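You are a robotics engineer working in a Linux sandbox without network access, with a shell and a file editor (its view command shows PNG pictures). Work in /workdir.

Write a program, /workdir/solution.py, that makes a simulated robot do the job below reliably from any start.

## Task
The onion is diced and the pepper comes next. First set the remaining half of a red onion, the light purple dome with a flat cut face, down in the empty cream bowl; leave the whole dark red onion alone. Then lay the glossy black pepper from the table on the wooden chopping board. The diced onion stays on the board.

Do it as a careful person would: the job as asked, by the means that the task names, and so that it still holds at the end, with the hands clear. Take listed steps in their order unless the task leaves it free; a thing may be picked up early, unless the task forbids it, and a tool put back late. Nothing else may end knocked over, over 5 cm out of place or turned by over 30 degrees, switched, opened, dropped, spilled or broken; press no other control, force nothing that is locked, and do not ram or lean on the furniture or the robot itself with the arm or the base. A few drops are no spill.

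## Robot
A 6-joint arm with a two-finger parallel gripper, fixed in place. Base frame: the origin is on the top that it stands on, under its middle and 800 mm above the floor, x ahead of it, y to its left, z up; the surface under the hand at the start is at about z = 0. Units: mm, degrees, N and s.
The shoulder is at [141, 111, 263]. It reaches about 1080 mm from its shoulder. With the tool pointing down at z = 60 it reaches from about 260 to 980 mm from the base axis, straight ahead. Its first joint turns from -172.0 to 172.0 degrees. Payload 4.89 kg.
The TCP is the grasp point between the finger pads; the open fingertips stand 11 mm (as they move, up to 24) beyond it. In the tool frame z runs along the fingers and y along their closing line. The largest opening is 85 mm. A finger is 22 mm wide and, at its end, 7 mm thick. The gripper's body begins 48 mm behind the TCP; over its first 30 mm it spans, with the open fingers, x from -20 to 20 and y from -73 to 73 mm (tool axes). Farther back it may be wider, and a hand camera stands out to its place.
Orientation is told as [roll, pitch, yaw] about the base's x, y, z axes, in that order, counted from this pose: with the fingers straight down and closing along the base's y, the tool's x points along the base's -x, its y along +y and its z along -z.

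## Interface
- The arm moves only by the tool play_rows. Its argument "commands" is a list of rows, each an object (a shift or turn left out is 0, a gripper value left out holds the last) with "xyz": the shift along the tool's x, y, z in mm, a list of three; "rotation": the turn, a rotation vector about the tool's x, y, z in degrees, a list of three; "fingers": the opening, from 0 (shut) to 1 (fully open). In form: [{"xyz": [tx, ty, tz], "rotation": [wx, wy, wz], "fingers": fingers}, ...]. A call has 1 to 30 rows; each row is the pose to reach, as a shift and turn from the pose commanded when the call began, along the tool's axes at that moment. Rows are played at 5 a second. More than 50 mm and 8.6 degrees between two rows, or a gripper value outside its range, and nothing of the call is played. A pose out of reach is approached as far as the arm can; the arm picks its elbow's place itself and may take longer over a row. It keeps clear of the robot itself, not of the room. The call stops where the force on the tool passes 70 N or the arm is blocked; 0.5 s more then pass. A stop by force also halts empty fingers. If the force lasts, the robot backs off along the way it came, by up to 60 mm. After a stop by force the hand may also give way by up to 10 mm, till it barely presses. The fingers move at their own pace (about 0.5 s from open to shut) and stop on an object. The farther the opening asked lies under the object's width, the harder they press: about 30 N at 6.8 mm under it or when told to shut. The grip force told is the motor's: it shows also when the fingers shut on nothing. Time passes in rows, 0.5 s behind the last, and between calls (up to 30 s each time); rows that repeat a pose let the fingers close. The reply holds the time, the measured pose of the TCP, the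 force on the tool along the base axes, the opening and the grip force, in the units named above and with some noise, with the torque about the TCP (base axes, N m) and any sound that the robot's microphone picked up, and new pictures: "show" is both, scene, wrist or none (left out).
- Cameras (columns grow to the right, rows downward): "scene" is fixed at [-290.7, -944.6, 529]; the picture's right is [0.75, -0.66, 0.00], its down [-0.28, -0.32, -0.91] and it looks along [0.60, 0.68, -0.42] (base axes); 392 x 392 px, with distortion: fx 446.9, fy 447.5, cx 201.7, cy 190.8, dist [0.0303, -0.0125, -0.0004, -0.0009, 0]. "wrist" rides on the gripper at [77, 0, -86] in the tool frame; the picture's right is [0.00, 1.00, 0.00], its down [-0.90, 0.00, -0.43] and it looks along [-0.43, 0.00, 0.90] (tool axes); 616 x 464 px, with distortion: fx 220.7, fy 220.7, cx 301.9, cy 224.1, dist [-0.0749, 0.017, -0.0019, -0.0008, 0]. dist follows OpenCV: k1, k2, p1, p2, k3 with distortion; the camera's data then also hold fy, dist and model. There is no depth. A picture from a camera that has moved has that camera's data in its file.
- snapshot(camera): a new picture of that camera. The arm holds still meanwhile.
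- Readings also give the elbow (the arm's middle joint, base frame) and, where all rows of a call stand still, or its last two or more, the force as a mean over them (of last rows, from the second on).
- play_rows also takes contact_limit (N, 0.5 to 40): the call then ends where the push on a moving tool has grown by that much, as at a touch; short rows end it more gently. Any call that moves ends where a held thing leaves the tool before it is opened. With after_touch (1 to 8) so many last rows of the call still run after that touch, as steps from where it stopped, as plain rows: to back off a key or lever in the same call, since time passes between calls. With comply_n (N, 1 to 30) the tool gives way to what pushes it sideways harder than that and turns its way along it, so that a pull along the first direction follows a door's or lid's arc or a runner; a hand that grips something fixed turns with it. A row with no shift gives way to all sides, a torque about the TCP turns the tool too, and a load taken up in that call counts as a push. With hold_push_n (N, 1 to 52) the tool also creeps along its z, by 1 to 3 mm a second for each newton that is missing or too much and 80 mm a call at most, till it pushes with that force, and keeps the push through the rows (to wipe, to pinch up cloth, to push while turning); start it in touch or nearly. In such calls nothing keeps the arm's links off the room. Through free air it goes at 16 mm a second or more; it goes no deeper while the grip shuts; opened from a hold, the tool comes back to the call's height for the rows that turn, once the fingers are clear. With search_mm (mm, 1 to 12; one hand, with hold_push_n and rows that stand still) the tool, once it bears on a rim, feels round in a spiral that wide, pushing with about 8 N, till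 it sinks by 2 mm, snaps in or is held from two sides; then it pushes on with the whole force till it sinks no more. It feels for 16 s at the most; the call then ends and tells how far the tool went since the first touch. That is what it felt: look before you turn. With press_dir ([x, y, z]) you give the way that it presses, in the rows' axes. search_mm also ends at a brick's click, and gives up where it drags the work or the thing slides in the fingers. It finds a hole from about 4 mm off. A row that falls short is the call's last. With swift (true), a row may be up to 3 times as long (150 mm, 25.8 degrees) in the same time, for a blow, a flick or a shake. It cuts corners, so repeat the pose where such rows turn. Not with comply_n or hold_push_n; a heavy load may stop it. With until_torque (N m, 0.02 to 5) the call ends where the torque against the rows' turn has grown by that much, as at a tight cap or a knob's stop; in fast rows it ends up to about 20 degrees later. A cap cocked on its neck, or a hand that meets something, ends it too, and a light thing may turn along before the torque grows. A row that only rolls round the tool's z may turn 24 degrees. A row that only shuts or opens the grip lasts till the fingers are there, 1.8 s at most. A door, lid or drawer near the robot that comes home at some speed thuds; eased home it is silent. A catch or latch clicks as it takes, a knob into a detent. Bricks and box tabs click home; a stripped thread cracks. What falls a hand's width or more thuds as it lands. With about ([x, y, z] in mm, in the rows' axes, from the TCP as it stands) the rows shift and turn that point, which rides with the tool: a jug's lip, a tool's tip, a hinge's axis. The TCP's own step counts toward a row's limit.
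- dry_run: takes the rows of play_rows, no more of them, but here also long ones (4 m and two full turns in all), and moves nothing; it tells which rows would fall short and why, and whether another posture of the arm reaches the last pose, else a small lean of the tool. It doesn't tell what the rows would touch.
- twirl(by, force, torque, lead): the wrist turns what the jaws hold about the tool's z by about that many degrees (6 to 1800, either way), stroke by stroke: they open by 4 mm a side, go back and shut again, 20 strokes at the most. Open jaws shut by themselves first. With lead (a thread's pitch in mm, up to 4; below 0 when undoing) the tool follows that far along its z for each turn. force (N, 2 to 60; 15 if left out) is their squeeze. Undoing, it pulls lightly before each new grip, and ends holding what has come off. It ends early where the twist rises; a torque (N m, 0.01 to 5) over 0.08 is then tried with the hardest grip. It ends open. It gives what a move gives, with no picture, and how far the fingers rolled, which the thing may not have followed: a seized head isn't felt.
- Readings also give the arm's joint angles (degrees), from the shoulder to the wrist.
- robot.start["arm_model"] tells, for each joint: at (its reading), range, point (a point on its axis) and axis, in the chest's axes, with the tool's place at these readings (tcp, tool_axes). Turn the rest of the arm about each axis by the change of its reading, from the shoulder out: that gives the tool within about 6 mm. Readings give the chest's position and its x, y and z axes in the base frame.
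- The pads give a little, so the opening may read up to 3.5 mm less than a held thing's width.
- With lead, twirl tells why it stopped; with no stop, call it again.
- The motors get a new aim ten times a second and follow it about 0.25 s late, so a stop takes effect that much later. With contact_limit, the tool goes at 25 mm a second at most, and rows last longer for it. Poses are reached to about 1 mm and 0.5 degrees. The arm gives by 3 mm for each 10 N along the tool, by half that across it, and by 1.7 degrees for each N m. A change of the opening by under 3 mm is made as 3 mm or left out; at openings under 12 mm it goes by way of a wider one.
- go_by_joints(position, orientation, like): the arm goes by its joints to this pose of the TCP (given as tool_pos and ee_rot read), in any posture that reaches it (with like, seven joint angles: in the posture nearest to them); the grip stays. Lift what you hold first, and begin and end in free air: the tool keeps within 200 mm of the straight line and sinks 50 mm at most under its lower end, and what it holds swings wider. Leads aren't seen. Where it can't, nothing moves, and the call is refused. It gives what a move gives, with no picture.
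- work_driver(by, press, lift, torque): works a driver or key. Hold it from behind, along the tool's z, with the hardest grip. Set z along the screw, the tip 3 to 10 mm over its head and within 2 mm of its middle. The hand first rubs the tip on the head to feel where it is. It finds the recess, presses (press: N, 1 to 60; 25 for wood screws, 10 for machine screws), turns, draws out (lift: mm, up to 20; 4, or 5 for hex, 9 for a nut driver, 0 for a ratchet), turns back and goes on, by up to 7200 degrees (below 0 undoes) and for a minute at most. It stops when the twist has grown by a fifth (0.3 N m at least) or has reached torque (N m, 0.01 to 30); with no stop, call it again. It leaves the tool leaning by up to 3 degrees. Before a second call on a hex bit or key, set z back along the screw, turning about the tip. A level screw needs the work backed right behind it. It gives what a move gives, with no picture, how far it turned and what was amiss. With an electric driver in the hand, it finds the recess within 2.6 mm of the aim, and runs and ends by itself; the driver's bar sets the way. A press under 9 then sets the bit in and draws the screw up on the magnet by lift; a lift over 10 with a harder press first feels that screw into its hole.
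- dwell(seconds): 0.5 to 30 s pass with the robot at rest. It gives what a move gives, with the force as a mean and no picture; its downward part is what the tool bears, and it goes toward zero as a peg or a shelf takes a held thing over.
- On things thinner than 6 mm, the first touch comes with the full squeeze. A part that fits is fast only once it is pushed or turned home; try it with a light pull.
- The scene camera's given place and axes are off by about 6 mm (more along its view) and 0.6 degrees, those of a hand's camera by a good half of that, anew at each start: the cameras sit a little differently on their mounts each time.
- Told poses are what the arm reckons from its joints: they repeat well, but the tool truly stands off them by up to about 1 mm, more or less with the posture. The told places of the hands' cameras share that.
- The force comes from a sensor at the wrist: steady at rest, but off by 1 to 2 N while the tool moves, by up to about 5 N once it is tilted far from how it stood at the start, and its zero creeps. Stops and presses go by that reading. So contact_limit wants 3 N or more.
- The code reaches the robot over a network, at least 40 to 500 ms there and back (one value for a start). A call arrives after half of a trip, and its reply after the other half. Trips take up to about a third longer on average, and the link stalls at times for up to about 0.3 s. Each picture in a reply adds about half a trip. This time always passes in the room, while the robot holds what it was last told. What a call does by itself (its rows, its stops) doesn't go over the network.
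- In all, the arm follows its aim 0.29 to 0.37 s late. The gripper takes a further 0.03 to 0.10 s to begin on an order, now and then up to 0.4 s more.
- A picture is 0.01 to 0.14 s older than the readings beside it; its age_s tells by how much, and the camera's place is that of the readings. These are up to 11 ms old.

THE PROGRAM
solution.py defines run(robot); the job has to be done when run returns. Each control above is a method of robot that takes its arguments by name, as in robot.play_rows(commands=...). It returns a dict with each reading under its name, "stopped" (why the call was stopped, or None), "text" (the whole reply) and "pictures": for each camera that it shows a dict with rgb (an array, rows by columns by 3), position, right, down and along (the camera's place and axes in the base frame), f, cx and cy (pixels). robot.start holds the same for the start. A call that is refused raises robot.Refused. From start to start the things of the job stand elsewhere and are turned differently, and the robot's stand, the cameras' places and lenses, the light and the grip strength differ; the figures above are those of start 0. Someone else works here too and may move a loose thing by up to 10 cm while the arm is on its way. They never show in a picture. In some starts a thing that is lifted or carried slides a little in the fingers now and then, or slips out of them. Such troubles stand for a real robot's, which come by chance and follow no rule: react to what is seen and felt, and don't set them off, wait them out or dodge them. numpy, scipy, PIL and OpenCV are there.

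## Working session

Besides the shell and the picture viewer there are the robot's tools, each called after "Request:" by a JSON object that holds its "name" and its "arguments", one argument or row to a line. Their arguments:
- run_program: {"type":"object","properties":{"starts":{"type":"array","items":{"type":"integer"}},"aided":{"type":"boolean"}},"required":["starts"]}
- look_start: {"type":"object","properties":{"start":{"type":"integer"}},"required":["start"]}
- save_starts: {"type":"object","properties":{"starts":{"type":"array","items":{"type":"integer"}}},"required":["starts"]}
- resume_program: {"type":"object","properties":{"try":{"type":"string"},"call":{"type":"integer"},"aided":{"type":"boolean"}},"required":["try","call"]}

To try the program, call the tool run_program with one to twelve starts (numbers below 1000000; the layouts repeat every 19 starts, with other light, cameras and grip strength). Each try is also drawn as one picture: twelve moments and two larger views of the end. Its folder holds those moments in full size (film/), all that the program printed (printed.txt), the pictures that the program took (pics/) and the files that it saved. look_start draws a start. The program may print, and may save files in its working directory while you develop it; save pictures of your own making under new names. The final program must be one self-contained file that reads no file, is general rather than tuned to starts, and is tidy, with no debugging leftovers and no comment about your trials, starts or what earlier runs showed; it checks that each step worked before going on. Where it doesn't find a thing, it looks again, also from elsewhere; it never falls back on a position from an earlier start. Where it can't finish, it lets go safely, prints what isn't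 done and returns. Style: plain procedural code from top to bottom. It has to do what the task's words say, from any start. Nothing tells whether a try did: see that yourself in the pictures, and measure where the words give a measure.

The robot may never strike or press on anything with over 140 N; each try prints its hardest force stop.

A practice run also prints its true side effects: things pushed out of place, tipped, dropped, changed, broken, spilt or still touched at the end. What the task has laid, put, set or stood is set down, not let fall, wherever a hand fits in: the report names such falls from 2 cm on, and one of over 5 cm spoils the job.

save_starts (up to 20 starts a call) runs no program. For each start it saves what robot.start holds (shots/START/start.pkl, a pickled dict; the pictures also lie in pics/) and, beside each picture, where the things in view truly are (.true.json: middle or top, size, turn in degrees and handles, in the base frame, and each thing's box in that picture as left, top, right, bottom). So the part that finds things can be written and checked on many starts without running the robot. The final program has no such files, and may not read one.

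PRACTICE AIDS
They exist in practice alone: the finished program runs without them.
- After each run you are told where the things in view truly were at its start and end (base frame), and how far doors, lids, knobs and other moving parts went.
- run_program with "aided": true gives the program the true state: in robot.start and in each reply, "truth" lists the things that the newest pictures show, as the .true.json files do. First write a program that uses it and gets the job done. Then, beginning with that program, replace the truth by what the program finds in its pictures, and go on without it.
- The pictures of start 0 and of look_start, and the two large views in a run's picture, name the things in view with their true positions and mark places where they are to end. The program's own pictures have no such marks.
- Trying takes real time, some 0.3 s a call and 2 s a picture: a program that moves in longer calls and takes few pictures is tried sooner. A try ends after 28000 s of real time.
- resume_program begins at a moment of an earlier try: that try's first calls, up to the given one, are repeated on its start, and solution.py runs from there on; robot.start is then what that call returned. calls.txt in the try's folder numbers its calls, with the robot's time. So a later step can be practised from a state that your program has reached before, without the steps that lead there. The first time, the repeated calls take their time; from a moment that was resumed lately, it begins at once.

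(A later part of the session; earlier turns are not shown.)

Request:
{"name": "run_program", "arguments": {
  "starts": [125,126,127,128,129,130,131,132,133,134,135,136]
}}

```text
start 125: the program ran to its end; ended at 133 s after 91 calls; force stops 0; side effects: none; picture: runs/033_start125/film.png
truly, at the start (base frame, mm): onion half middle [548.0, -350.0, 38.0], turned 131.0 degrees; cereal bowl middle [849.0, 35.0, 34.0], turned -152.0 degrees; poblano pepper middle [362.0, -559.0, 25.0], turned 2.0 degrees; chopping board top [609.0, -306.0, 18.0], turned 180.0 degrees; onion piece middle [585.0, -278.0, 35.0], turned -174.0 degrees; onion piece middle [606.0, -261.0, 36.0], turned 178.0 degrees; onion piece middle [562.0, -278.0, 31.0], turned 179.0 degrees; onion piece middle [589.0, -240.0, 32.0], turned 179.0 degrees; onion piece middle [618.0, -280.0, 38.0], turned -179.0 degrees; onion piece middle [594.0, -277.0, 32.0], turned -171.0 degrees; onion piece middle [582.0, -261.0, 30.0], turned -175.0 degrees; onion piece middle [594.0, -301.0, 35.0], turned 179.0 degrees; onion piece middle [551.0, -269.0, 27.0], turned -178.0 degrees; onion piece middle [624.0, -259.0, 36.0], turned 178.0 degrees; onion piece middle [607.0, -237.0, 32.0], turned -172.0 degrees; onion piece middle [617.0, -230.0, 33.0], turned 179.0 degrees
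truly, at the end (base frame, mm): onion half middle [849.0, 33.0, 37.0], turned 103.0 degrees; cereal bowl middle [849.0, 35.0, 34.0], turned -152.0 degrees; poblano pepper middle [521.0, -365.0, 43.0], turned 97.0 degrees; chopping board top [609.0, -306.0, 18.0], turned 180.0 degrees; onion piece middle [603.0, -371.0, 28.0], turned 179.0 degrees; onion piece middle [603.0, -347.0, 29.0], turned -180.0 degrees; onion piece middle [614.0, -351.0, 31.0], turned 157.0 degrees; onion piece middle [618.0, -373.0, 29.0], turned 178.0 degrees; onion piece middle [602.0, -352.0, 27.0], turned 180.0 degrees; onion piece middle [608.0, -334.0, 31.0], turned -180.0 degrees; onion piece middle [593.0, -387.0, 21.0], turned 180.0 degrees; onion piece middle [596.0, -323.0, 31.0], turned 179.0 degrees; onion piece middle [617.0, -361.0, 27.0], turned 179.0 degrees; onion piece middle [596.0, -367.0, 21.0], turned 180.0 degrees; onion piece middle [599.0, -362.0, 21.0], turned 180.0 degrees; onion piece middle [610.0, -379.0, 22.0], turned 180.0 degrees
Done: the onion half is in the bowl and the pepper lies on the board.

start 126: the program ran to its end; ended at 162 s after 92 calls; force stops 0; side effects: none; picture: runs/033_start126/film.png
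truly, at the start (base frame, mm): onion half middle [448.0, -449.0, 38.0], turned 131.0 degrees; cereal bowl middle [793.0, -209.0, 34.0], turned 35.0 degrees; poblano pepper middle [349.0, -591.0, 26.0], turned -179.0 degrees; chopping board top [509.0, -406.0, 18.0], turned -180.0 degrees; enamel bowl middle [156.0, -421.0, 49.0], turned -180.0 degrees; celery stick middle [167.0, -418.0, 38.0], turned 178.0 degrees; celery stick middle [153.0, -466.0, 8.0], turned -179.0 degrees; celery stick middle [148.0, -438.0, 8.0], turned 179.0 degrees; celery stick middle [156.0, -370.0, 8.0], turned 178.0 degrees; measuring jug middle [30.0, -760.0, 73.0], turned 20.0 degrees; paper towel middle [361.0, -750.0, 2.0], its own corners [[392.0, -597.0, 0.0], [222.0, -818.0, 1.0], [331.0, -902.0, 10.0], [502.0, -683.0, 0.0]], 100% lying open; onion piece middle [493.0, -486.0, 21.0], turned -180.0 degrees; onion piece middle [462.0, -378.0, 31.0], turned 179.0 degrees; onion piece middle [503.0, -471.0, 28.0], turned 179.0 degrees; onion piece middle [451.0, -369.0, 27.0], turned -178.0 degrees; onion piece middle [496.0, -422.0, 31.0], turned 180.0 degrees
truly, at the end (base frame, mm): onion half middle [792.0, -211.0, 37.0], turned 85.0 degrees; cereal bowl middle [793.0, -209.0, 34.0], turned 35.0 degrees; poblano pepper middle [421.0, -472.0, 43.0], turned 96.0 degrees; chopping board top [509.0, -406.0, 18.0], turned 180.0 degrees; onion piece middle [503.0, -471.0, 28.0], turned 179.0 degrees; onion piece middle [503.0, -447.0, 29.0], turned -180.0 degrees; onion piece middle [493.0, -486.0, 21.0], turned -180.0 degrees; onion piece middle [519.0, -473.0, 29.0], turned 178.0 degrees; onion piece middle [514.0, -451.0, 31.0], turned 157.0 degrees; onion piece middle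 [502.0, -452.0, 27.0], turned 180.0 degrees; onion piece middle [497.0, -467.0, 21.0], turned 180.0 degrees; onion piece middle [510.0, -479.0, 22.0], turned 180.0 degrees; onion piece middle [508.0, -434.0, 31.0], turned -180.0 degrees; onion piece middle [517.0, -461.0, 27.0], turned 179.0 degrees; onion piece middle [499.0, -462.0, 21.0], turned 180.0 degrees; onion piece middle [511.0, -491.0, 21.0], turned 180.0 degrees
Done: the onion half is in the bowl and the pepper lies on the board.

start 127: the program ran to its end; ended at 161 s after 98 calls; force stops 0; side effects: none; picture: runs/033_start127/film.png
truly, at the start (base frame, mm): onion half middle [398.0, -449.0, 38.0], turned 131.0 degrees; cereal bowl middle [746.0, -73.0, 34.0], turned -17.0 degrees; poblano pepper middle [299.0, -591.0, 26.0], turned -179.0 degrees; chopping board top [459.0, -406.0, 18.0], turned -180.0 degrees; onion piece middle [514.0, -280.0, 20.0], turned 125.0 degrees; onion piece middle [531.0, -282.0, 20.0], turned 65.0 degrees; onion piece middle [519.0, -290.0, 20.0], turned -41.0 degrees; onion piece middle [492.0, -296.0, 23.0], turned -180.0 degrees; onion piece middle [496.0, -298.0, 23.0], turned -180.0 degrees; onion piece middle [474.0, -306.0, 31.0], turned 180.0 degrees; onion piece middle [537.0, -296.0, 19.0], turned 139.0 degrees; onion piece middle [477.0, -307.0, 27.0], turned 180.0 degrees; onion piece middle [500.0, -303.0, 23.0], turned -180.0 degrees; onion piece middle [474.0, -306.0, 21.0], turned -180.0 degrees; onion piece middle [503.0, -308.0, 23.0], turned -180.0 degrees; onion piece middle [557.0, -300.0, 19.0], turned 147.0 degrees
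truly, at the end (base frame, mm): onion half middle [746.0, -73.0, 37.0], turned 87.0 degrees; cereal bowl middle [746.0, -73.0, 34.0], turned -17.0 degrees; poblano pepper middle [367.0, -470.0, 43.0], turned 94.0 degrees; chopping board top [459.0, -406.0, 18.0], turned 180.0 degrees; onion piece middle [453.0, -471.0, 28.0], turned 179.0 degrees; onion piece middle [453.0, -447.0, 29.0], turned -180.0 degrees; onion piece middle [443.0, -486.0, 21.0], turned -180.0 degrees; onion piece middle [464.0, -451.0, 31.0], turned 157.0 degrees; onion piece middle [452.0, -452.0, 27.0], turned 180.0 degrees; onion piece middle [469.0, -473.0, 29.0], turned 178.0 degrees; onion piece middle [447.0, -467.0, 21.0], turned 180.0 degrees; onion piece middle [458.0, -434.0, 31.0], turned -180.0 degrees; onion piece middle [449.0, -462.0, 21.0], turned 180.0 degrees; onion piece middle [460.0, -479.0, 22.0], turned 180.0 degrees; onion piece middle [467.0, -461.0, 27.0], turned 179.0 degrees; onion piece middle [446.0, -423.0, 31.0], turned 179.0 degrees
truly, parts that move: kitchen scale tare button slides from 0 (shut) to 2 (open) mm: -0 at the start, -0 to -0 on the way, -0 at the end
Done: the onion half is in the bowl and the pepper lies on the board.

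start 128: the program ran to its end; ended at 190 s after 107 calls; force stops 0; side effects: none; picture: runs/033_start128/film.png
truly, at the start (base frame, mm): onion half middle [398.0, -399.0, 38.0], turned 131.0 degrees; cereal bowl middle [877.0, -266.0, 34.0], turned -173.0 degrees; poblano pepper middle [217.0, -624.0, 25.0], turned -133.0 degrees; chopping board top [459.0, -356.0, 18.0], turned -180.0 degrees; onion piece middle [514.0, -230.0, 20.0], turned 125.0 degrees; onion piece middle [492.0, -246.0, 23.0], turned -180.0 degrees; onion piece middle [496.0, -248.0, 23.0], turned -180.0 degrees; onion piece middle [519.0, -240.0, 20.0], turned -41.0 degrees; onion piece middle [463.0, -265.0, 30.0], turned -177.0 degrees; onion piece middle [500.0, -253.0, 23.0], turned -180.0 degrees; onion piece middle [537.0, -246.0, 19.0], turned 139.0 degrees; onion piece middle [458.0, -260.0, 22.0], turned 180.0 degrees; onion piece middle [503.0, -258.0, 23.0], turned -180.0 degrees; onion piece middle [475.0, -271.0, 29.0], turned -179.0 degrees; onion piece middle [467.0, -279.0, 33.0], turned 179.0 degrees; onion piece middle [419.0, -263.0, 23.0], turned -180.0 degrees
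truly, at the end (base frame, mm): onion half middle [876.0, -267.0, 37.0], turned 73.0 degrees; cereal bowl middle [877.0, -266.0, 34.0], turned -173.0 degrees; poblano pepper middle [366.0, -428.0, 43.0], turned -50.0 degrees; chopping board top [459.0, -356.0, 18.0], turned -180.0 degrees; onion piece middle [453.0, -421.0, 28.0], turned 179.0 degrees; onion piece middle [443.0, -436.0, 21.0], turned -180.0 degrees; onion piece middle [469.0, -423.0, 29.0], turned 178.0 degrees; onion piece middle [467.0, -452.0, 21.0], turned -180.0 degrees; onion piece middle [461.0, -441.0, 21.0], turned -180.0 degrees; onion piece middle [460.0, -429.0, 22.0], turned 180.0 degrees; onion piece middle [447.0, -417.0, 21.0], turned 180.0 degrees; onion piece middle [467.0, -429.0, 22.0], turned 180.0 degrees; onion piece middle [453.0, -397.0, 29.0], turned -180.0 degrees; onion piece middle [464.0, -401.0, 31.0], turned 157.0 degrees; onion piece middle [452.0, -402.0, 27.0], turned 180.0 degrees; onion piece middle [467.0, -411.0, 27.0], turned 179.0 degrees
truly, parts that move: kitchen scale tare button slides from 0 (shut) to 2 (open) mm: -0 at the start, -0 to -0 on the way, -0 at the end
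Looking again: the onion half has been moved.
Done: the onion half is in the bowl and the pepper lies on the board.

start 129: the program ran to its end; ended at 174 s after 110 calls; force stops 0; side effects: none; picture: runs/033_start129/film.png
truly, at the start (base frame, mm): onion half middle [448.0, -400.0, 38.0], turned 131.0 degrees; cereal bowl middle [884.0, -258.0, 34.0], turned -126.0 degrees; poblano pepper middle [243.0, -595.0, 25.0], turned -4.0 degrees; chopping board top [509.0, -356.0, 18.0], turned 180.0 degrees
truly, at the end (base frame, mm): onion half middle [883.0, -258.0, 37.0], turned 74.0 degrees; cereal bowl middle [884.0, -258.0, 34.0], turned -126.0 degrees; poblano pepper middle [422.0, -416.0, 43.0], turned 101.0 degrees; chopping board top [509.0, -356.0, 18.0], turned 180.0 degrees; onion piece middle [503.0, -421.0, 28.0], turned 179.0 degrees; onion piece middle [503.0, -397.0, 29.0], turned -180.0 degrees; onion piece middle [493.0, -437.0, 21.0], turned 180.0 degrees; onion piece middle [514.0, -401.0, 31.0], turned 157.0 degrees; onion piece middle [518.0, -423.0, 29.0], turned 178.0 degrees; onion piece middle [502.0, -402.0, 27.0], turned 180.0 degrees; onion piece middle [496.0, -417.0, 21.0], turned 180.0 degrees; onion piece middle [508.0, -384.0, 31.0], turned -180.0 degrees; onion piece middle [517.0, -411.0, 27.0], turned 179.0 degrees; onion piece middle [510.0, -429.0, 22.0], turned 180.0 degrees; onion piece middle [499.0, -412.0, 21.0], turned 180.0 degrees; onion piece middle [496.0, -373.0, 31.0], turned 179.0 degrees
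truly, parts that move: kitchen scale tare button slides from 0 (shut) to 2 (open) mm: -0 at the start, -0 to -0 on the way, -0 at the end
Looking again: the onion half has been moved.
Done: the onion half is in the bowl and the pepper lies on the board.

start 130: the program ran to its end; ended at 184 s after 95 calls; force stops 0; side effects: none; picture: runs/033_start130/film.png
truly, at the start (base frame, mm): onion half middle [498.0, -399.0, 38.0], turned 131.0 degrees; cereal bowl middle [881.0, 14.0, 34.0], turned 158.0 degrees; poblano pepper middle [262.0, -668.0, 25.0], turned -56.0 degrees; chopping board top [559.0, -356.0, 18.0], turned -180.0 degrees; onion piece middle [519.0, -263.0, 23.0], turned -180.0 degrees; onion piece middle [614.0, -230.0, 20.0], turned 125.0 degrees; onion piece middle [592.0, -246.0, 23.0], turned -180.0 degrees; onion piece middle [577.0, -257.0, 27.0], turned 180.0 degrees; onion piece middle [563.0, -265.0, 30.0], turned -177.0 degrees; onion piece middle [522.0, -267.0, 23.0], turned -180.0 degrees; onion piece middle [558.0, -260.0, 22.0], turned 180.0 degrees; onion piece middle [574.0, -256.0, 21.0], turned -180.0 degrees; onion piece middle [596.0, -248.0, 23.0], turned -180.0 degrees; onion piece middle [525.0, -273.0, 23.0], turned -180.0 degrees; onion piece middle [619.0, -240.0, 20.0], turned -41.0 degrees; onion piece middle [600.0, -253.0, 23.0], turned -180.0 degrees
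truly, at the end (base frame, mm): onion half middle [881.0, 15.0, 37.0], turned 100.0 degrees; cereal bowl middle [881.0, 14.0, 34.0], turned 158.0 degrees; poblano pepper middle [468.0, -429.0, 43.0], turned -60.0 degrees; chopping board top [559.0, -356.0, 18.0], turned -180.0 degrees; onion piece middle [553.0, -421.0, 28.0], turned 179.0 degrees; onion piece middle [543.0, -436.0, 21.0], turned -180.0 degrees; onion piece middle [569.0, -423.0, 29.0], turned 178.0 degrees; onion piece middle [567.0, -452.0, 21.0], turned -180.0 degrees; onion piece middle [561.0, -441.0, 21.0], turned -180.0 degrees; onion piece middle [560.0, -429.0, 22.0], turned 180.0 degrees; onion piece middle [547.0, -417.0, 21.0], turned 180.0 degrees; onion piece middle [564.0, -401.0, 31.0], turned 157.0 degrees; onion piece middle [553.0, -397.0, 29.0], turned -180.0 degrees; onion piece middle [552.0, -402.0, 27.0], turned 180.0 degrees; onion piece middle [567.0, -429.0, 22.0], turned 180.0 degrees; onion piece middle [567.0, -411.0, 27.0], turned 179.0 degrees
truly, parts that move: kitchen scale tare button slides from 0 (shut) to 2 (open) mm: -0 at the start, -0 to -0 on the way, -0 at the end
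Done: the onion half is in the bowl and the pepper lies on the board.

start 131: the program ran to its end; ended at 181 s after 90 calls; force stops 0; side effects: none; picture: runs/033_start131/film.png
truly, at the start (base frame, mm): onion half middle [398.0, -449.0, 38.0], turned 131.0 degrees; cereal bowl middle [813.0, -286.0, 34.0], turned 21.0 degrees; poblano pepper middle [187.0, -674.0, 25.0], turned -138.0 degrees; chopping board top [459.0, -406.0, 18.0], turned -180.0 degrees; onion piece middle [514.0, -280.0, 20.0], turned 125.0 degrees; onion piece middle [531.0, -282.0, 20.0], turned 65.0 degrees; onion piece middle [492.0, -296.0, 23.0], turned -180.0 degrees; onion piece middle [477.0, -307.0, 27.0], turned 180.0 degrees; onion piece middle [496.0, -298.0, 23.0], turned -180.0 degrees; onion piece middle [519.0, -290.0, 20.0], turned -41.0 degrees; onion piece middle [463.0, -315.0, 30.0], turned -177.0 degrees; onion piece middle [500.0, -303.0, 23.0], turned -180.0 degrees; onion piece middle [503.0, -308.0, 23.0], turned -180.0 degrees; onion piece middle [537.0, -296.0, 19.0], turned 139.0 degrees; onion piece middle [475.0, -321.0, 29.0], turned -179.0 degrees; onion piece middle [467.0, -329.0, 33.0], turned 179.0 degrees
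truly, at the end (base frame, mm): onion half middle [811.0, -286.0, 37.0], turned 80.0 degrees; cereal bowl middle [813.0, -286.0, 34.0], turned 21.0 degrees; poblano pepper middle [364.0, -462.0, 43.0], turned -54.0 degrees; chopping board top [459.0, -406.0, 18.0], turned 180.0 degrees; onion piece middle [453.0, -471.0, 28.0], turned 179.0 degrees; onion piece middle [443.0, -486.0, 21.0], turned -180.0 degrees; onion piece middle [469.0, -473.0, 29.0], turned 178.0 degrees; onion piece middle [453.0, -447.0, 29.0], turned -180.0 degrees; onion piece middle [447.0, -467.0, 21.0], turned 180.0 degrees; onion piece middle [452.0, -452.0, 27.0], turned 180.0 degrees; onion piece middle [464.0, -451.0, 31.0], turned 157.0 degrees; onion piece middle [460.0, -479.0, 22.0], turned 180.0 degrees; onion piece middle [461.0, -491.0, 21.0], turned 180.0 degrees; onion piece middle [467.0, -502.0, 21.0], turned 180.0 degrees; onion piece middle [449.0, -462.0, 21.0], turned 180.0 degrees; onion piece middle [467.0, -461.0, 27.0], turned 179.0 degrees
truly, parts that move: kitchen scale tare button slides from 0 (shut) to 2 (open) mm: -0 at the start, -0 to -0 on the way, -0 at the end
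Done: the onion half is in the bowl and the pepper lies on the board.

start 132: the program ran to its end; ended at 149 s after 94 calls; force stops 0; side effects: none; picture: runs/033_start132/film.png
truly, at the start (base frame, mm): onion half middle [348.0, -449.0, 38.0], turned 131.0 degrees; cereal bowl middle [689.0, -49.0, 34.0], turned 96.0 degrees; poblano pepper middle [117.0, -686.0, 25.0], turned 110.0 degrees; chopping board top [409.0, -406.0, 18.0], turned -180.0 degrees; onion piece middle [393.0, -486.0, 21.0], turned -180.0 degrees; onion piece middle [403.0, -471.0, 28.0], turned 179.0 degrees; onion piece middle [417.0, -502.0, 21.0], turned -180.0 degrees; onion piece middle [410.0, -479.0, 22.0], turned 180.0 degrees; onion piece middle [418.0, -473.0, 29.0], turned 179.0 degrees; onion piece middle [414.0, -451.0, 31.0], turned 158.0 degrees; paper towel middle [261.0, -750.0, 2.0], its own corners [[292.0, -597.0, 0.0], [122.0, -818.0, 1.0], [231.0, -902.0, 10.0], [402.0, -683.0, 0.0]], 100% lying open; celery stick middle [67.0, -418.0, 38.0], turned 178.0 degrees; onion piece middle [417.0, -461.0, 27.0], turned 180.0 degrees; onion piece middle [396.0, -422.0, 31.0], turned 180.0 degrees; enamel bowl middle [56.0, -421.0, 49.0], turned -180.0 degrees; onion piece middle [436.0, -499.0, 22.0], turned 180.0 degrees
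truly, at the end (base frame, mm): onion half middle [691.0, -50.0, 37.0], turned 96.0 degrees; cereal bowl middle [689.0, -49.0, 34.0], turned 96.0 degrees; poblano pepper middle [316.0, -474.0, 43.0], turned 107.0 degrees; chopping board top [409.0, -406.0, 18.0], turned 180.0 degrees; onion piece middle [403.0, -471.0, 28.0], turned 179.0 degrees; onion piece middle [393.0, -486.0, 21.0], turned -180.0 degrees; onion piece middle [403.0, -447.0, 29.0], turned -180.0 degrees; onion piece middle [419.0, -473.0, 29.0], turned 178.0 degrees; onion piece middle [402.0, -452.0, 27.0], turned 180.0 degrees; onion piece middle [414.0, -451.0, 31.0], turned 157.0 degrees; onion piece middle [397.0, -467.0, 21.0], turned 180.0 degrees; onion piece middle [410.0, -479.0, 22.0], turned 180.0 degrees; onion piece middle [399.0, -462.0, 21.0], turned 180.0 degrees; onion piece middle [411.0, -491.0, 21.0], turned 180.0 degrees; onion piece middle [417.0, -461.0, 27.0], turned 179.0 degrees; onion piece middle [408.0, -434.0, 31.0], turned -180.0 degrees
truly, parts that move: kitchen scale tare button slides from 0 (shut) to 2 (open) mm: -0 at the start, -0 to -0 on the way, -0 at the end
Done: the onion half is in the bowl and the pepper lies on the board.

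start 133: the program ran to its end; ended at 153 s after 94 calls; force stops 0; side effects: none; picture: runs/033_start133/film.png
truly, at the start (base frame, mm): onion half middle [348.0, -399.0, 38.0], turned 131.0 degrees; cereal bowl middle [828.0, -223.0, 34.0], turned -8.0 degrees; poblano pepper middle [131.0, -572.0, 25.0], turned 3.0 degrees; chopping board top [409.0, -356.0, 18.0], turned -180.0 degrees; celery stick middle [67.0, -368.0, 38.0], turned 178.0 degrees; enamel bowl middle [56.0, -371.0, 49.0], turned -180.0 degrees; celery stick middle [53.0, -416.0, 8.0], turned -179.0 degrees; celery stick middle [48.0, -388.0, 8.0], turned 179.0 degrees; celery stick middle [56.0, -320.0, 8.0], turned 178.0 degrees; onion piece middle [339.0, -313.0, 22.0], turned -180.0 degrees; onion piece middle [351.0, -319.0, 27.0], turned -178.0 degrees; onion piece middle [362.0, -328.0, 31.0], turned 179.0 degrees; onion piece middle [357.0, -344.0, 21.0], turned -180.0 degrees; onion piece middle [366.0, -318.0, 22.0], turned -180.0 degrees; onion piece middle [387.0, -354.0, 28.0], turned -179.0 degrees; onion piece middle [394.0, -350.0, 35.0], turned 180.0 degrees
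truly, at the end (base frame, mm): onion half middle [828.0, -221.0, 38.0], turned -105.0 degrees; cereal bowl middle [828.0, -223.0, 34.0], turned -8.0 degrees; poblano pepper middle [321.0, -416.0, 43.0], turned 87.0 degrees; chopping board top [409.0, -356.0, 18.0], turned -180.0 degrees; onion piece middle [403.0, -421.0, 28.0], turned 179.0 degrees; onion piece middle [403.0, -397.0, 29.0], turned -180.0 degrees; onion piece middle [393.0, -436.0, 21.0], turned -180.0 degrees; onion piece middle [414.0, -401.0, 31.0], turned 157.0 degrees; onion piece middle [402.0, -402.0, 27.0], turned 180.0 degrees; onion piece middle [419.0, -423.0, 29.0], turned 178.0 degrees; onion piece middle [397.0, -417.0, 21.0], turned 180.0 degrees; onion piece middle [408.0, -384.0, 31.0], turned -180.0 degrees; onion piece middle [399.0, -412.0, 21.0], turned 180.0 degrees; onion piece middle [410.0, -429.0, 22.0], turned 180.0 degrees; onion piece middle [417.0, -411.0, 27.0], turned 179.0 degrees; onion piece middle [396.0, -373.0, 31.0], turned 179.0 degrees
truly, parts that move: kitchen scale tare button slides from 0 (shut) to 2 (open) mm: -0 at the start, -0 to -0 on the way, -0 at the end
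Done: the onion half is in the bowl and the pepper lies on the board.

start 134: the program ran to its end; ended at 143 s after 89 calls; force stops 0; side effects: none; picture: runs/033_start134/film.png
truly, at the start (base frame, mm): onion half middle [398.0, -349.0, 38.0], turned 131.0 degrees; cereal bowl middle [943.0, -186.0, 34.0], turned -60.0 degrees; poblano pepper middle [299.0, -491.0, 26.0], turned -179.0 degrees; chopping board top [459.0, -306.0, 18.0], turned -180.0 degrees; celery stick middle [136.0, -352.0, 38.0], turned 172.0 degrees; enamel bowl middle [126.0, -356.0, 49.0], turned 175.0 degrees; celery stick middle [116.0, -391.0, 8.0], turned 180.0 degrees; celery stick middle [113.0, -363.0, 8.0], turned 175.0 degrees; onion piece middle [443.0, -386.0, 21.0], turned -180.0 degrees; paper towel middle [311.0, -650.0, 2.0], its own corners [[342.0, -497.0, 0.0], [172.0, -718.0, 1.0], [281.0, -802.0, 10.0], [452.0, -583.0, 0.0]], 100% lying open; onion piece middle [453.0, -371.0, 28.0], turned 179.0 degrees; celery stick middle [131.0, -304.0, 8.0], turned 176.0 degrees; onion piece middle [467.0, -402.0, 21.0], turned -180.0 degrees; onion piece middle [467.0, -361.0, 27.0], turned 180.0 degrees; onion piece middle [407.0, -294.0, 21.0], turned -180.0 degrees; onion piece middle [412.0, -278.0, 31.0], turned 179.0 degrees
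truly, at the end (base frame, mm): onion half middle [945.0, -189.0, 37.0], turned 89.0 degrees; cereal bowl middle [943.0, -186.0, 34.0], turned -60.0 degrees; poblano pepper middle [370.0, -367.0, 43.0], turned 96.0 degrees; chopping board top [459.0, -306.0, 18.0], turned 180.0 degrees; onion piece middle [453.0, -371.0, 28.0], turned 179.0 degrees; onion piece middle [453.0, -347.0, 29.0], turned -180.0 degrees; onion piece middle [464.0, -351.0, 31.0], turned 158.0 degrees; onion piece middle [469.0, -373.0, 29.0], turned 178.0 degrees; onion piece middle [452.0, -352.0, 27.0], turned 180.0 degrees; onion piece middle [443.0, -386.0, 21.0], turned -180.0 degrees; onion piece middle [458.0, -334.0, 31.0], turned -180.0 degrees; onion piece middle [447.0, -367.0, 21.0], turned 180.0 degrees; onion piece middle [446.0, -322.0, 31.0], turned 179.0 degrees; onion piece middle [467.0, -361.0, 27.0], turned 179.0 degrees; onion piece middle [449.0, -362.0, 21.0], turned 180.0 degrees; onion piece middle [460.0, -379.0, 22.0], turned 180.0 degrees
truly, parts that move: kitchen scale tare button slides from 0 (shut) to 2 (open) mm: -0 at the start, -0 to -0 on the way, -0 at the end
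Done: the onion half is in the bowl and the pepper lies on the board.

start 135: the program ran to its end; ended at 181 s after 113 calls; force stops 0; side effects: none; picture: runs/033_start135/film.png
truly, at the start (base frame, mm): onion half middle [498.0, -449.0, 38.0], turned 131.0 degrees; cereal bowl middle [843.0, -37.0, 34.0], turned 178.0 degrees; poblano pepper middle [300.0, -641.0, 25.0], turned 105.0 degrees; chopping board top [559.0, -406.0, 18.0], turned -180.0 degrees; onion piece middle [614.0, -280.0, 20.0], turned 125.0 degrees; onion piece middle [592.0, -296.0, 23.0], turned -180.0 degrees; onion piece middle [619.0, -290.0, 20.0], turned -41.0 degrees; onion piece middle [596.0, -298.0, 23.0], turned -180.0 degrees; onion piece middle [577.0, -307.0, 27.0], turned 180.0 degrees; onion piece middle [600.0, -303.0, 23.0], turned -180.0 degrees; onion piece middle [574.0, -306.0, 21.0], turned -180.0 degrees; onion piece middle [637.0, -296.0, 19.0], turned 139.0 degrees; onion piece middle [563.0, -315.0, 30.0], turned -177.0 degrees; onion piece middle [558.0, -310.0, 22.0], turned 180.0 degrees; onion piece middle [603.0, -308.0, 23.0], turned -180.0 degrees; onion piece middle [519.0, -313.0, 23.0], turned -180.0 degrees
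truly, at the end (base frame, mm): onion half middle [844.0, -36.0, 38.0], turned 88.0 degrees; cereal bowl middle [843.0, -37.0, 34.0], turned 177.0 degrees; poblano pepper middle [469.0, -467.0, 43.0], turned 96.0 degrees; chopping board top [559.0, -406.0, 18.0], turned -180.0 degrees; onion piece middle [553.0, -471.0, 28.0], turned 179.0 degrees; onion piece middle [553.0, -447.0, 29.0], turned -180.0 degrees; onion piece middle [564.0, -451.0, 31.0], turned 157.0 degrees; onion piece middle [543.0, -486.0, 21.0], turned -180.0 degrees; onion piece middle [569.0, -473.0, 29.0], turned 178.0 degrees; onion piece middle [552.0, -452.0, 27.0], turned 180.0 degrees; onion piece middle [547.0, -467.0, 21.0], turned 180.0 degrees; onion piece middle [558.0, -434.0, 31.0], turned -180.0 degrees; onion piece middle [567.0, -461.0, 27.0], turned 179.0 degrees; onion piece middle [560.0, -479.0, 22.0], turned 180.0 degrees; onion piece middle [549.0, -462.0, 21.0], turned 180.0 degrees; onion piece middle [546.0, -423.0, 31.0], turned 179.0 degrees
truly, parts that move: kitchen scale tare button slides from 0 (shut) to 2 (open) mm: -0 at the start, -0 to -0 on the way, -0 at the end
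Looking again: the onion half has been moved.
Done: the onion half is in the bowl and the pepper lies on the board.

start 136: the program ran to its end; ended at 131 s after 91 calls; force stops 0; side effects: none; picture: runs/033_start136/film.png
truly, at the start (base frame, mm): onion half middle [448.0, -399.0, 38.0], turned 131.0 degrees; cereal bowl middle [907.0, -227.0, 34.0], turned -58.0 degrees; poblano pepper middle [451.0, -769.0, 25.0], turned -68.0 degrees; chopping board top [509.0, -356.0, 18.0], turned -180.0 degrees; onion piece middle [494.0, -350.0, 35.0], turned 180.0 degrees; onion piece middle [496.0, -372.0, 31.0], turned 180.0 degrees; onion piece middle [506.0, -310.0, 36.0], turned 178.0 degrees; onion piece middle [462.0, -328.0, 31.0], turned 179.0 degrees; onion piece middle [518.0, -364.0, 31.0], turned 180.0 degrees; onion piece middle [539.0, -380.0, 34.0], turned -177.0 degrees; onion piece middle [487.0, -354.0, 28.0], turned -179.0 degrees; onion piece middle [514.0, -401.0, 31.0], turned 158.0 degrees; onion piece middle [524.0, -309.0, 36.0], turned 178.0 degrees; onion piece middle [515.0, -325.0, 32.0], turned -178.0 degrees; onion piece middle [513.0, -340.0, 30.0], turned 176.0 degrees; onion piece middle [539.0, -357.0, 32.0], turned -178.0 degrees
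truly, at the end (base frame, mm): onion half middle [907.0, -228.0, 37.0], turned 77.0 degrees; cereal bowl middle [907.0, -227.0, 34.0], turned -58.0 degrees; poblano pepper middle [414.0, -400.0, 43.0], turned -62.0 degrees; chopping board top [509.0, -356.0, 18.0], turned 180.0 degrees; onion piece middle [503.0, -421.0, 28.0], turned 179.0 degrees; onion piece middle [503.0, -397.0, 29.0], turned -180.0 degrees; onion piece middle [493.0, -436.0, 21.0], turned -180.0 degrees; onion piece middle [519.0, -423.0, 29.0], turned 178.0 degrees; onion piece middle [514.0, -401.0, 31.0], turned 157.0 degrees; onion piece middle [502.0, -402.0, 27.0], turned 180.0 degrees; onion piece middle [497.0, -417.0, 21.0], turned 180.0 degrees; onion piece middle [510.0, -429.0, 22.0], turned 180.0 degrees; onion piece middle [508.0, -384.0, 31.0], turned -180.0 degrees; onion piece middle [517.0, -411.0, 27.0], turned 179.0 degrees; onion piece middle [499.0, -412.0, 21.0], turned 180.0 degrees; onion piece middle [511.0, -441.0, 21.0], turned 180.0 degrees
truly, parts that move: kitchen scale tare button slides from 0 (shut) to 2 (open) mm: -0 at the start, -0 to -0 on the way, -0 at the end
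Done: the onion half is in the bowl and the pepper lies on the board.
```

Request:
{"name": "run_program", "arguments": {
  "starts": [137,138,139,140,141,142,143]
}}

```text
start 137: the program ran to its end; ended at 168 s after 96 calls; force stops 0; side effects: none; picture: runs/034_start137/film.png
truly, at the start (base frame, mm): onion half middle [448.0, -399.0, 38.0], turned 131.0 degrees; cereal bowl middle [728.0, -40.0, 34.0], turned -164.0 degrees; poblano pepper middle [349.0, -541.0, 26.0], turned -179.0 degrees; chopping board top [509.0, -356.0, 18.0], turned -180.0 degrees; enamel bowl middle [156.0, -371.0, 49.0], turned -180.0 degrees; celery stick middle [167.0, -368.0, 38.0], turned 178.0 degrees; celery stick middle [153.0, -416.0, 8.0], turned -179.0 degrees; celery stick middle [148.0, -388.0, 8.0], turned 179.0 degrees; celery stick middle [156.0, -320.0, 8.0], turned 178.0 degrees; measuring jug middle [30.0, -710.0, 73.0], turned 20.0 degrees; onion piece middle [439.0, -313.0, 22.0], turned -180.0 degrees; onion piece middle [451.0, -319.0, 27.0], turned -178.0 degrees; onion piece middle [457.0, -344.0, 21.0], turned -180.0 degrees; onion piece middle [462.0, -328.0, 31.0], turned 179.0 degrees; paper towel middle [361.0, -700.0, 2.0], its own corners [[392.0, -547.0, 0.0], [222.0, -768.0, 1.0], [331.0, -852.0, 10.0], [502.0, -633.0, 0.0]], 100% lying open; onion piece middle [493.0, -436.0, 21.0], turned -180.0 degrees
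truly, at the end (base frame, mm): onion half middle [727.0, -40.0, 37.0], turned 94.0 degrees; cereal bowl middle [728.0, -40.0, 34.0], turned -164.0 degrees; poblano pepper middle [419.0, -415.0, 43.0], turned 95.0 degrees; chopping board top [509.0, -356.0, 18.0], turned 180.0 degrees; onion piece middle [503.0, -421.0, 28.0], turned 179.0 degrees; onion piece middle [503.0, -397.0, 29.0], turned -180.0 degrees; onion piece middle [493.0, -436.0, 21.0], turned -180.0 degrees; onion piece middle [514.0, -401.0, 31.0], turned 157.0 degrees; onion piece middle [502.0, -402.0, 27.0], turned 180.0 degrees; onion piece middle [519.0, -423.0, 29.0], turned 178.0 degrees; onion piece middle [497.0, -417.0, 21.0], turned 180.0 degrees; onion piece middle [508.0, -384.0, 31.0], turned -180.0 degrees; onion piece middle [496.0, -373.0, 31.0], turned 179.0 degrees; onion piece middle [499.0, -412.0, 21.0], turned 180.0 degrees; onion piece middle [517.0, -411.0, 27.0], turned 179.0 degrees; onion piece middle [510.0, -429.0, 22.0], turned 180.0 degrees
Done: the onion half is in the bowl and the pepper lies on the board.

start 138: the program ran to its end; ended at 171 s after 108 calls; force stops 0; side effects: none; picture: runs/034_start138/film.png
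truly, at the start (base frame, mm): onion half middle [548.0, -349.0, 38.0], turned 131.0 degrees; cereal bowl middle [1006.0, -125.0, 34.0], turned 115.0 degrees; poblano pepper middle [409.0, -547.0, 25.0], turned -170.0 degrees; chopping board top [609.0, -306.0, 18.0], turned -180.0 degrees; measuring jug middle [130.0, -660.0, 73.0], turned 20.0 degrees; enamel bowl middle [256.0, -321.0, 49.0], turned -180.0 degrees; celery stick middle [267.0, -318.0, 38.0], turned 178.0 degrees; celery stick middle [253.0, -366.0, 8.0], turned -179.0 degrees; celery stick middle [248.0, -338.0, 8.0], turned 179.0 degrees; celery stick middle [256.0, -270.0, 8.0], turned 178.0 degrees; paper towel middle [461.0, -650.0, 2.0], its own corners [[492.0, -497.0, 0.0], [322.0, -718.0, 1.0], [431.0, -802.0, 10.0], [602.0, -583.0, 0.0]], 100% lying open; casserole lid middle [-120.0, -420.0, 135.0], turned -100.0 degrees
truly, at the end (base frame, mm): onion half middle [1009.0, -127.0, 37.0], turned 80.0 degrees; cereal bowl middle [1006.0, -125.0, 34.0], turned 115.0 degrees; poblano pepper middle [521.0, -362.0, 43.0], turned 102.0 degrees; chopping board top [609.0, -306.0, 18.0], turned -180.0 degrees; onion piece middle [603.0, -371.0, 28.0], turned 179.0 degrees; onion piece middle [603.0, -347.0, 29.0], turned -180.0 degrees; onion piece middle [614.0, -351.0, 31.0], turned 157.0 degrees; onion piece middle [602.0, -352.0, 27.0], turned 180.0 degrees; onion piece middle [608.0, -334.0, 31.0], turned -180.0 degrees; onion piece middle [619.0, -373.0, 29.0], turned 178.0 degrees; onion piece middle [596.0, -322.0, 31.0], turned 179.0 degrees; onion piece middle [593.0, -386.0, 21.0], turned -180.0 degrees; onion piece middle [597.0, -367.0, 21.0], turned 180.0 degrees; onion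 piece middle [617.0, -361.0, 27.0], turned 179.0 degrees; onion piece middle [599.0, -362.0, 21.0], turned 180.0 degrees; onion piece middle [617.0, -315.0, 34.0], turned -179.0 degrees
truly, parts that move: kitchen scale tare button slides from 0 (shut) to 2 (open) mm: -0 at the start, -0 to -0 on the way, -0 at the end
Looking again: the onion half has been moved.
Done: the onion half is in the bowl and the pepper lies on the board.

start 139: the program ran to its end; ended at 187 s after 91 calls; force stops 0; side effects: none; picture: runs/034_start139/film.png
truly, at the start (base frame, mm): onion half middle [498.0, -449.0, 38.0], turned 131.0 degrees; cereal bowl middle [992.0, -294.0, 34.0], turned -154.0 degrees; poblano pepper middle [399.0, -591.0, 26.0], turned -179.0 degrees; chopping board top [559.0, -406.0, 18.0], turned -180.0 degrees; onion piece middle [489.0, -363.0, 22.0], turned -180.0 degrees; celery stick middle [217.0, -418.0, 38.0], turned 178.0 degrees; onion piece middle [506.0, -331.0, 22.0], turned -180.0 degrees; onion piece middle [508.0, -338.0, 22.0], turned -180.0 degrees; onion piece middle [519.0, -313.0, 23.0], turned -180.0 degrees; onion piece middle [512.0, -378.0, 31.0], turned 179.0 degrees; onion piece middle [522.0, -317.0, 23.0], turned -180.0 degrees; enamel bowl middle [206.0, -421.0, 49.0], turned -180.0 degrees; onion piece middle [513.0, -349.0, 22.0], turned -180.0 degrees; onion piece middle [525.0, -323.0, 23.0], turned -180.0 degrees; onion piece middle [527.0, -328.0, 23.0], turned -180.0 degrees; onion piece middle [539.0, -340.0, 32.0], turned 179.0 degrees
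truly, at the end (base frame, mm): onion half middle [997.0, -297.0, 37.0], turned 79.0 degrees; cereal bowl middle [992.0, -294.0, 34.0], turned -154.0 degrees; poblano pepper middle [472.0, -477.0, 43.0], turned 93.0 degrees; chopping board top [559.0, -406.0, 18.0], turned -180.0 degrees; onion piece middle [553.0, -471.0, 28.0], turned 179.0 degrees; onion piece middle [543.0, -486.0, 21.0], turned -180.0 degrees; onion piece middle [569.0, -473.0, 29.0], turned 178.0 degrees; onion piece middle [553.0, -447.0, 29.0], turned -180.0 degrees; onion piece middle [564.0, -451.0, 31.0], turned 157.0 degrees; onion piece middle [552.0, -452.0, 27.0], turned 180.0 degrees; onion piece middle [547.0, -467.0, 21.0], turned 180.0 degrees; onion piece middle [560.0, -479.0, 22.0], turned 180.0 degrees; onion piece middle [567.0, -461.0, 27.0], turned 179.0 degrees; onion piece middle [558.0, -434.0, 31.0], turned -180.0 degrees; onion piece middle [561.0, -491.0, 21.0], turned -180.0 degrees; onion piece middle [549.0, -462.0, 21.0], turned 180.0 degrees
truly, parts that move: kitchen scale tare button slides from 0 (shut) to 2 (open) mm: -0 at the start, -0 to -0 on the way, -0 at the end
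Done: the onion half is in the bowl and the pepper lies on the board.

start 140: the program ran to its end; ended at 274 s after 141 calls; force stops 0; side effects: none; picture: runs/034_start140/film.png
truly, at the start (base frame, mm): onion half middle [448.0, -450.0, 38.0], turned 131.0 degrees; cereal bowl middle [780.0, 0.0, 34.0], turned -33.0 degrees; poblano pepper middle [348.0, -591.0, 26.0], turned -179.0 degrees; chopping board top [509.0, -406.0, 18.0], turned 180.0 degrees
truly, at the end (base frame, mm): onion half middle [782.0, 3.0, 38.0], turned -95.0 degrees; cereal bowl middle [780.0, 0.0, 34.0], turned -33.0 degrees; poblano pepper middle [422.0, -468.0, 43.0], turned 95.0 degrees; chopping board top [509.0, -406.0, 18.0], turned 180.0 degrees; onion piece middle [503.0, -471.0, 28.0], turned 179.0 degrees; onion piece middle [503.0, -447.0, 29.0], turned -180.0 degrees; onion piece middle [518.0, -473.0, 29.0], turned 178.0 degrees; onion piece middle [514.0, -451.0, 31.0], turned 157.0 degrees; onion piece middle [493.0, -487.0, 21.0], turned 180.0 degrees; onion piece middle [502.0, -452.0, 27.0], turned -180.0 degrees; onion piece middle [496.0, -467.0, 21.0], turned 180.0 degrees; onion piece middle [508.0, -435.0, 31.0], turned 180.0 degrees; onion piece middle [517.0, -461.0, 27.0], turned 178.0 degrees; onion piece middle [510.0, -479.0, 22.0], turned 180.0 degrees; onion piece middle [499.0, -462.0, 21.0], turned 180.0 degrees; onion piece middle [495.0, -423.0, 31.0], turned 179.0 degrees
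truly, parts that move: kitchen scale tare button slides from 0 (shut) to 2 (open) mm: -0 at the start, -0 to -0 on the way, -0 at the end
Looking again: the onion half has been moved.
Looking again: the onion slipped out of the fingers.
Done: the onion half is in the bowl and the pepper lies on the board.

start 141: the program ran to its end; ended at 205 s after 141 calls; force stops 0; side effects: none; picture: runs/034_start141/film.png
truly, at the start (base frame, mm): onion half middle [448.0, -449.0, 38.0], turned 131.0 degrees; cereal bowl middle [727.0, -10.0, 34.0], turned 29.0 degrees; poblano pepper middle [274.0, -683.0, 25.0], turned 80.0 degrees; chopping board top [509.0, -406.0, 18.0], turned -180.0 degrees; enamel bowl middle [156.0, -421.0, 49.0], turned -180.0 degrees; celery stick middle [167.0, -418.0, 38.0], turned 178.0 degrees; measuring jug middle [30.0, -760.0, 73.0], turned 20.0 degrees; celery stick middle [153.0, -466.0, 8.0], turned -179.0 degrees; celery stick middle [148.0, -438.0, 8.0], turned 179.0 degrees; celery stick middle [156.0, -370.0, 8.0], turned 178.0 degrees
truly, at the end (base frame, mm): onion half middle [728.0, -7.0, 38.0], turned -91.0 degrees; cereal bowl middle [727.0, -10.0, 34.0], turned 29.0 degrees; poblano pepper middle [418.0, -471.0, 43.0], turned 102.0 degrees; chopping board top [509.0, -406.0, 18.0], turned 180.0 degrees; onion piece middle [503.0, -471.0, 28.0], turned 179.0 degrees; onion piece middle [493.0, -486.0, 21.0], turned -180.0 degrees; onion piece middle [503.0, -447.0, 29.0], turned -180.0 degrees; onion piece middle [519.0, -473.0, 29.0], turned 178.0 degrees; onion piece middle [502.0, -452.0, 27.0], turned 180.0 degrees; onion piece middle [514.0, -451.0, 31.0], turned 157.0 degrees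; onion piece middle [497.0, -467.0, 21.0], turned 180.0 degrees; onion piece middle [510.0, -479.0, 22.0], turned 180.0 degrees; onion piece middle [499.0, -462.0, 21.0], turned 180.0 degrees; onion piece middle [511.0, -491.0, 21.0], turned 180.0 degrees; onion piece middle [517.0, -461.0, 27.0], turned 179.0 degrees; onion piece middle [508.0, -434.0, 31.0], turned -180.0 degrees
Looking again: the onion half has been moved.
Looking again: the onion slipped out of the fingers.
Done: the onion half is in the bowl and the pepper lies on the board.

start 142: the program ran to its end; ended at 149 s after 95 calls; force stops 0; side effects: none; picture: runs/034_start142/film.png
truly, at the start (base frame, mm): onion half middle [498.0, -399.0, 38.0], turned 131.0 degrees; cereal bowl middle [909.0, 6.0, 34.0], turned 174.0 degrees; poblano pepper middle [321.0, -588.0, 25.0], turned 173.0 degrees; chopping board top [559.0, -356.0, 18.0], turned -180.0 degrees; celery stick middle [217.0, -368.0, 38.0], turned 178.0 degrees; onion piece middle [512.0, -328.0, 31.0], turned 179.0 degrees; enamel bowl middle [206.0, -371.0, 49.0], turned -180.0 degrees; onion piece middle [507.0, -344.0, 21.0], turned -180.0 degrees; onion piece middle [532.0, -311.0, 30.0], turned -175.0 degrees; onion piece middle [516.0, -318.0, 22.0], turned -180.0 degrees; onion piece middle [544.0, -350.0, 35.0], turned 180.0 degrees; onion piece middle [539.0, -290.0, 32.0], turned 179.0 degrees; onion piece middle [556.0, -310.0, 36.0], turned 178.0 degrees; onion piece middle [525.0, -273.0, 23.0], turned -180.0 degrees; onion piece middle [530.0, -284.0, 23.0], turned -180.0 degrees; onion piece middle [557.0, -286.0, 32.0], turned -172.0 degrees
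truly, at the end (base frame, mm): onion half middle [911.0, 5.0, 37.0], turned 96.0 degrees; cereal bowl middle [909.0, 6.0, 34.0], turned 174.0 degrees; poblano pepper middle [467.0, -413.0, 43.0], turned 99.0 degrees; chopping board top [559.0, -356.0, 18.0], turned -180.0 degrees; onion piece middle [553.0, -421.0, 28.0], turned 179.0 degrees; onion piece middle [553.0, -397.0, 29.0], turned -180.0 degrees; onion piece middle [564.0, -401.0, 31.0], turned 157.0 degrees; onion piece middle [552.0, -402.0, 27.0], turned 180.0 degrees; onion piece middle [569.0, -423.0, 29.0], turned 178.0 degrees; onion piece middle [543.0, -436.0, 21.0], turned -180.0 degrees; onion piece middle [558.0, -384.0, 31.0], turned -180.0 degrees; onion piece middle [546.0, -373.0, 31.0], turned 179.0 degrees; onion piece middle [547.0, -417.0, 21.0], turned 180.0 degrees; onion piece middle [549.0, -412.0, 21.0], turned 180.0 degrees; onion piece middle [567.0, -411.0, 27.0], turned 179.0 degrees; onion piece middle [560.0, -429.0, 22.0], turned 180.0 degrees
truly, parts that move: kitchen scale tare button slides from 0 (shut) to 2 (open) mm: -0 at the start, -0 to -0 on the way, -0 at the end
Done: the onion half is in the bowl and the pepper lies on the board.

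start 143: the program ran to its end; ended at 139 s after 91 calls; force stops 0; side effects: none; picture: runs/034_start143/film.png
truly, at the start (base frame, mm): onion half middle [635.0, -1.0, 38.0], turned 176.0 degrees; cereal bowl middle [786.0, 450.0, 34.0], turned -32.0 degrees; poblano pepper middle [665.0, -172.0, 26.0], turned -134.0 degrees; chopping board top [647.0, 73.0, 18.0], turned -135.0 degrees; onion piece middle [553.0, 111.0, 23.0], turned -135.0 degrees; onion piece middle [585.0, 140.0, 30.0], turned -132.0 degrees; onion piece middle [593.0, 174.0, 23.0], turned -135.0 degrees; onion piece middle [558.0, 110.0, 23.0], turned -135.0 degrees; onion piece middle [579.0, 140.0, 22.0], turned -135.0 degrees; onion piece middle [597.0, 201.0, 20.0], turned 170.0 degrees; onion piece middle [597.0, 175.0, 23.0], turned -135.0 degrees; onion piece middle [564.0, 108.0, 23.0], turned -135.0 degrees; onion piece middle [598.0, 132.0, 33.0], turned -136.0 degrees; onion piece middle [598.0, 144.0, 29.0], turned -134.0 degrees; onion piece middle [603.0, 174.0, 23.0], turned -135.0 degrees; onion piece middle [607.0, 197.0, 20.0], turned 4.0 degrees
truly, at the end (base frame, mm): onion half middle [785.0, 449.0, 37.0], turned 132.0 degrees; cereal bowl middle [786.0, 450.0, 34.0], turned -32.0 degrees; poblano pepper middle [629.0, -30.0, 43.0], turned 146.0 degrees; chopping board top [647.0, 73.0, 18.0], turned -135.0 degrees; onion piece middle [689.0, 23.0, 28.0], turned -136.0 degrees; onion piece middle [672.0, 39.0, 29.0], turned -135.0 degrees; onion piece middle [683.0, 44.0, 31.0], turned -158.0 degrees; onion piece middle [701.0, 32.0, 29.0], turned -137.0 degrees; onion piece middle [675.0, 35.0, 27.0], turned -135.0 degrees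; onion piece middle [692.0, 5.0, 21.0], turned -135.0 degrees; onion piece middle [667.0, 52.0, 31.0], turned -135.0 degrees; onion piece middle [681.0, 21.0, 21.0], turned -135.0 degrees; onion piece middle [691.0, 40.0, 27.0], turned -136.0 degrees; onion piece middle [649.0, 52.0, 31.0], turned -136.0 degrees; onion piece middle [699.0, 22.0, 22.0], turned -135.0 degrees; onion piece middle [679.0, 27.0, 21.0], turned -135.0 degrees
truly, parts that move: kitchen scale tare button slides from 0 (shut) to 2 (open) mm: -0 at the start, -0 to -0 on the way, -0 at the end
Done: the onion half is in the bowl and the pepper lies on the board.
```

```bash
cd /workdir && python3 - <<'EOF'
import glob, cv2, numpy as np
ims = []
for d in sorted(glob.glob("runs/033_*") + glob.glob("runs/034_*")):
    im = cv2.resize(cv2.imread(d + "/film.png")[400:600, 1020:1220], (240, 240), interpolation=cv2.INTER_CUBIC)
    cv2.putText(im, d[-3:], (4, 16), 0, 0.55, (0, 255, 255), 2); ims.append(im)
ims.append(0 * ims[0])
cv2.imwrite("dev/o.png", np.vstack([np.hstack(ims[i:i + 5]) for i in range(0, 20, 5)]))
EOF
cmp solution.py runs/034_start143/solution.py && echo same; grep -n "open(\|pickle\|truth\|import " solution.py; awk 'length>120' solution.py
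```

```text
same
6:import cv2
7:import numpy as np
8:from scipy.optimize import least_squares, minimize
9:from scipy.spatial import cKDTree
10:from scipy.spatial.transform import Rotation
```

View /workdir/dev/o.png

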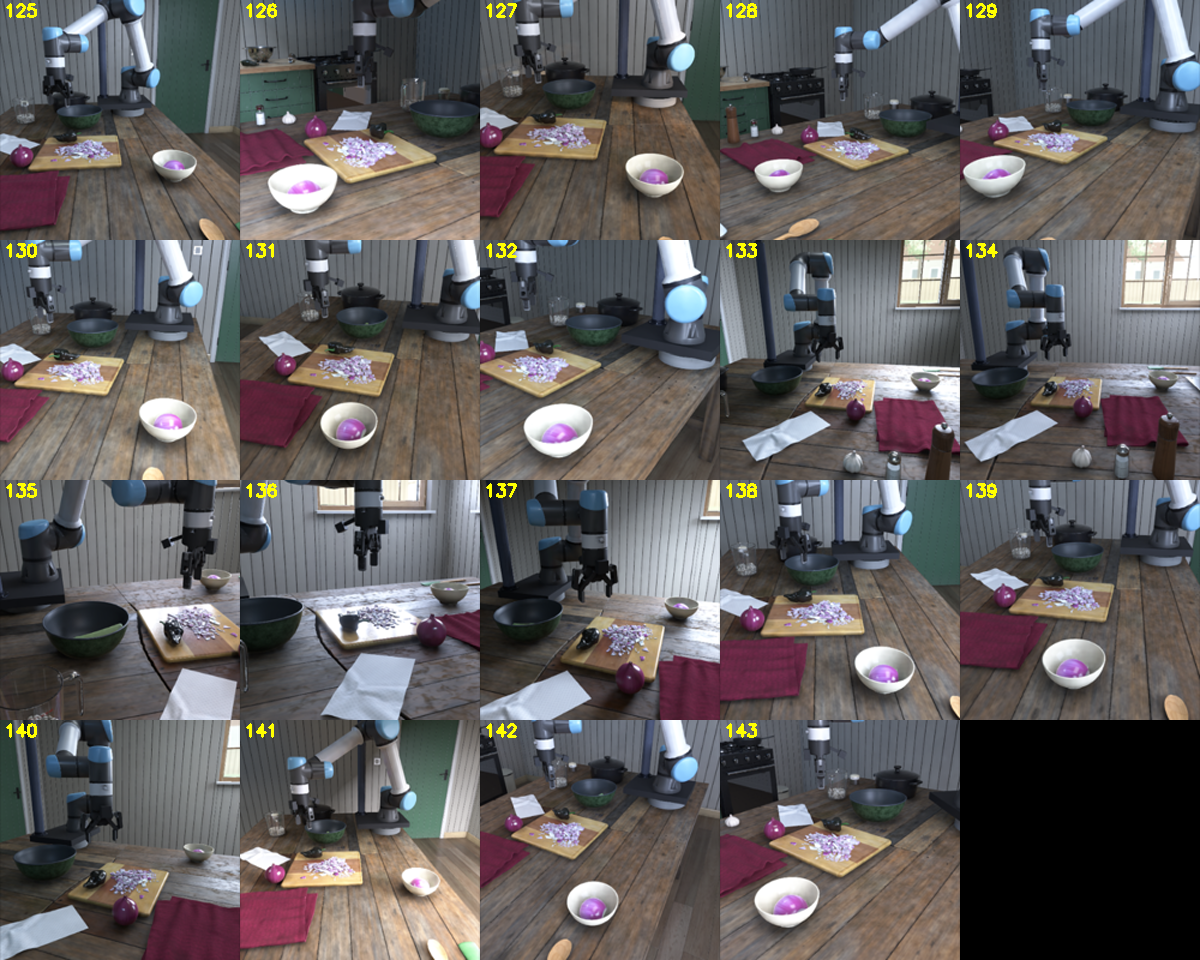

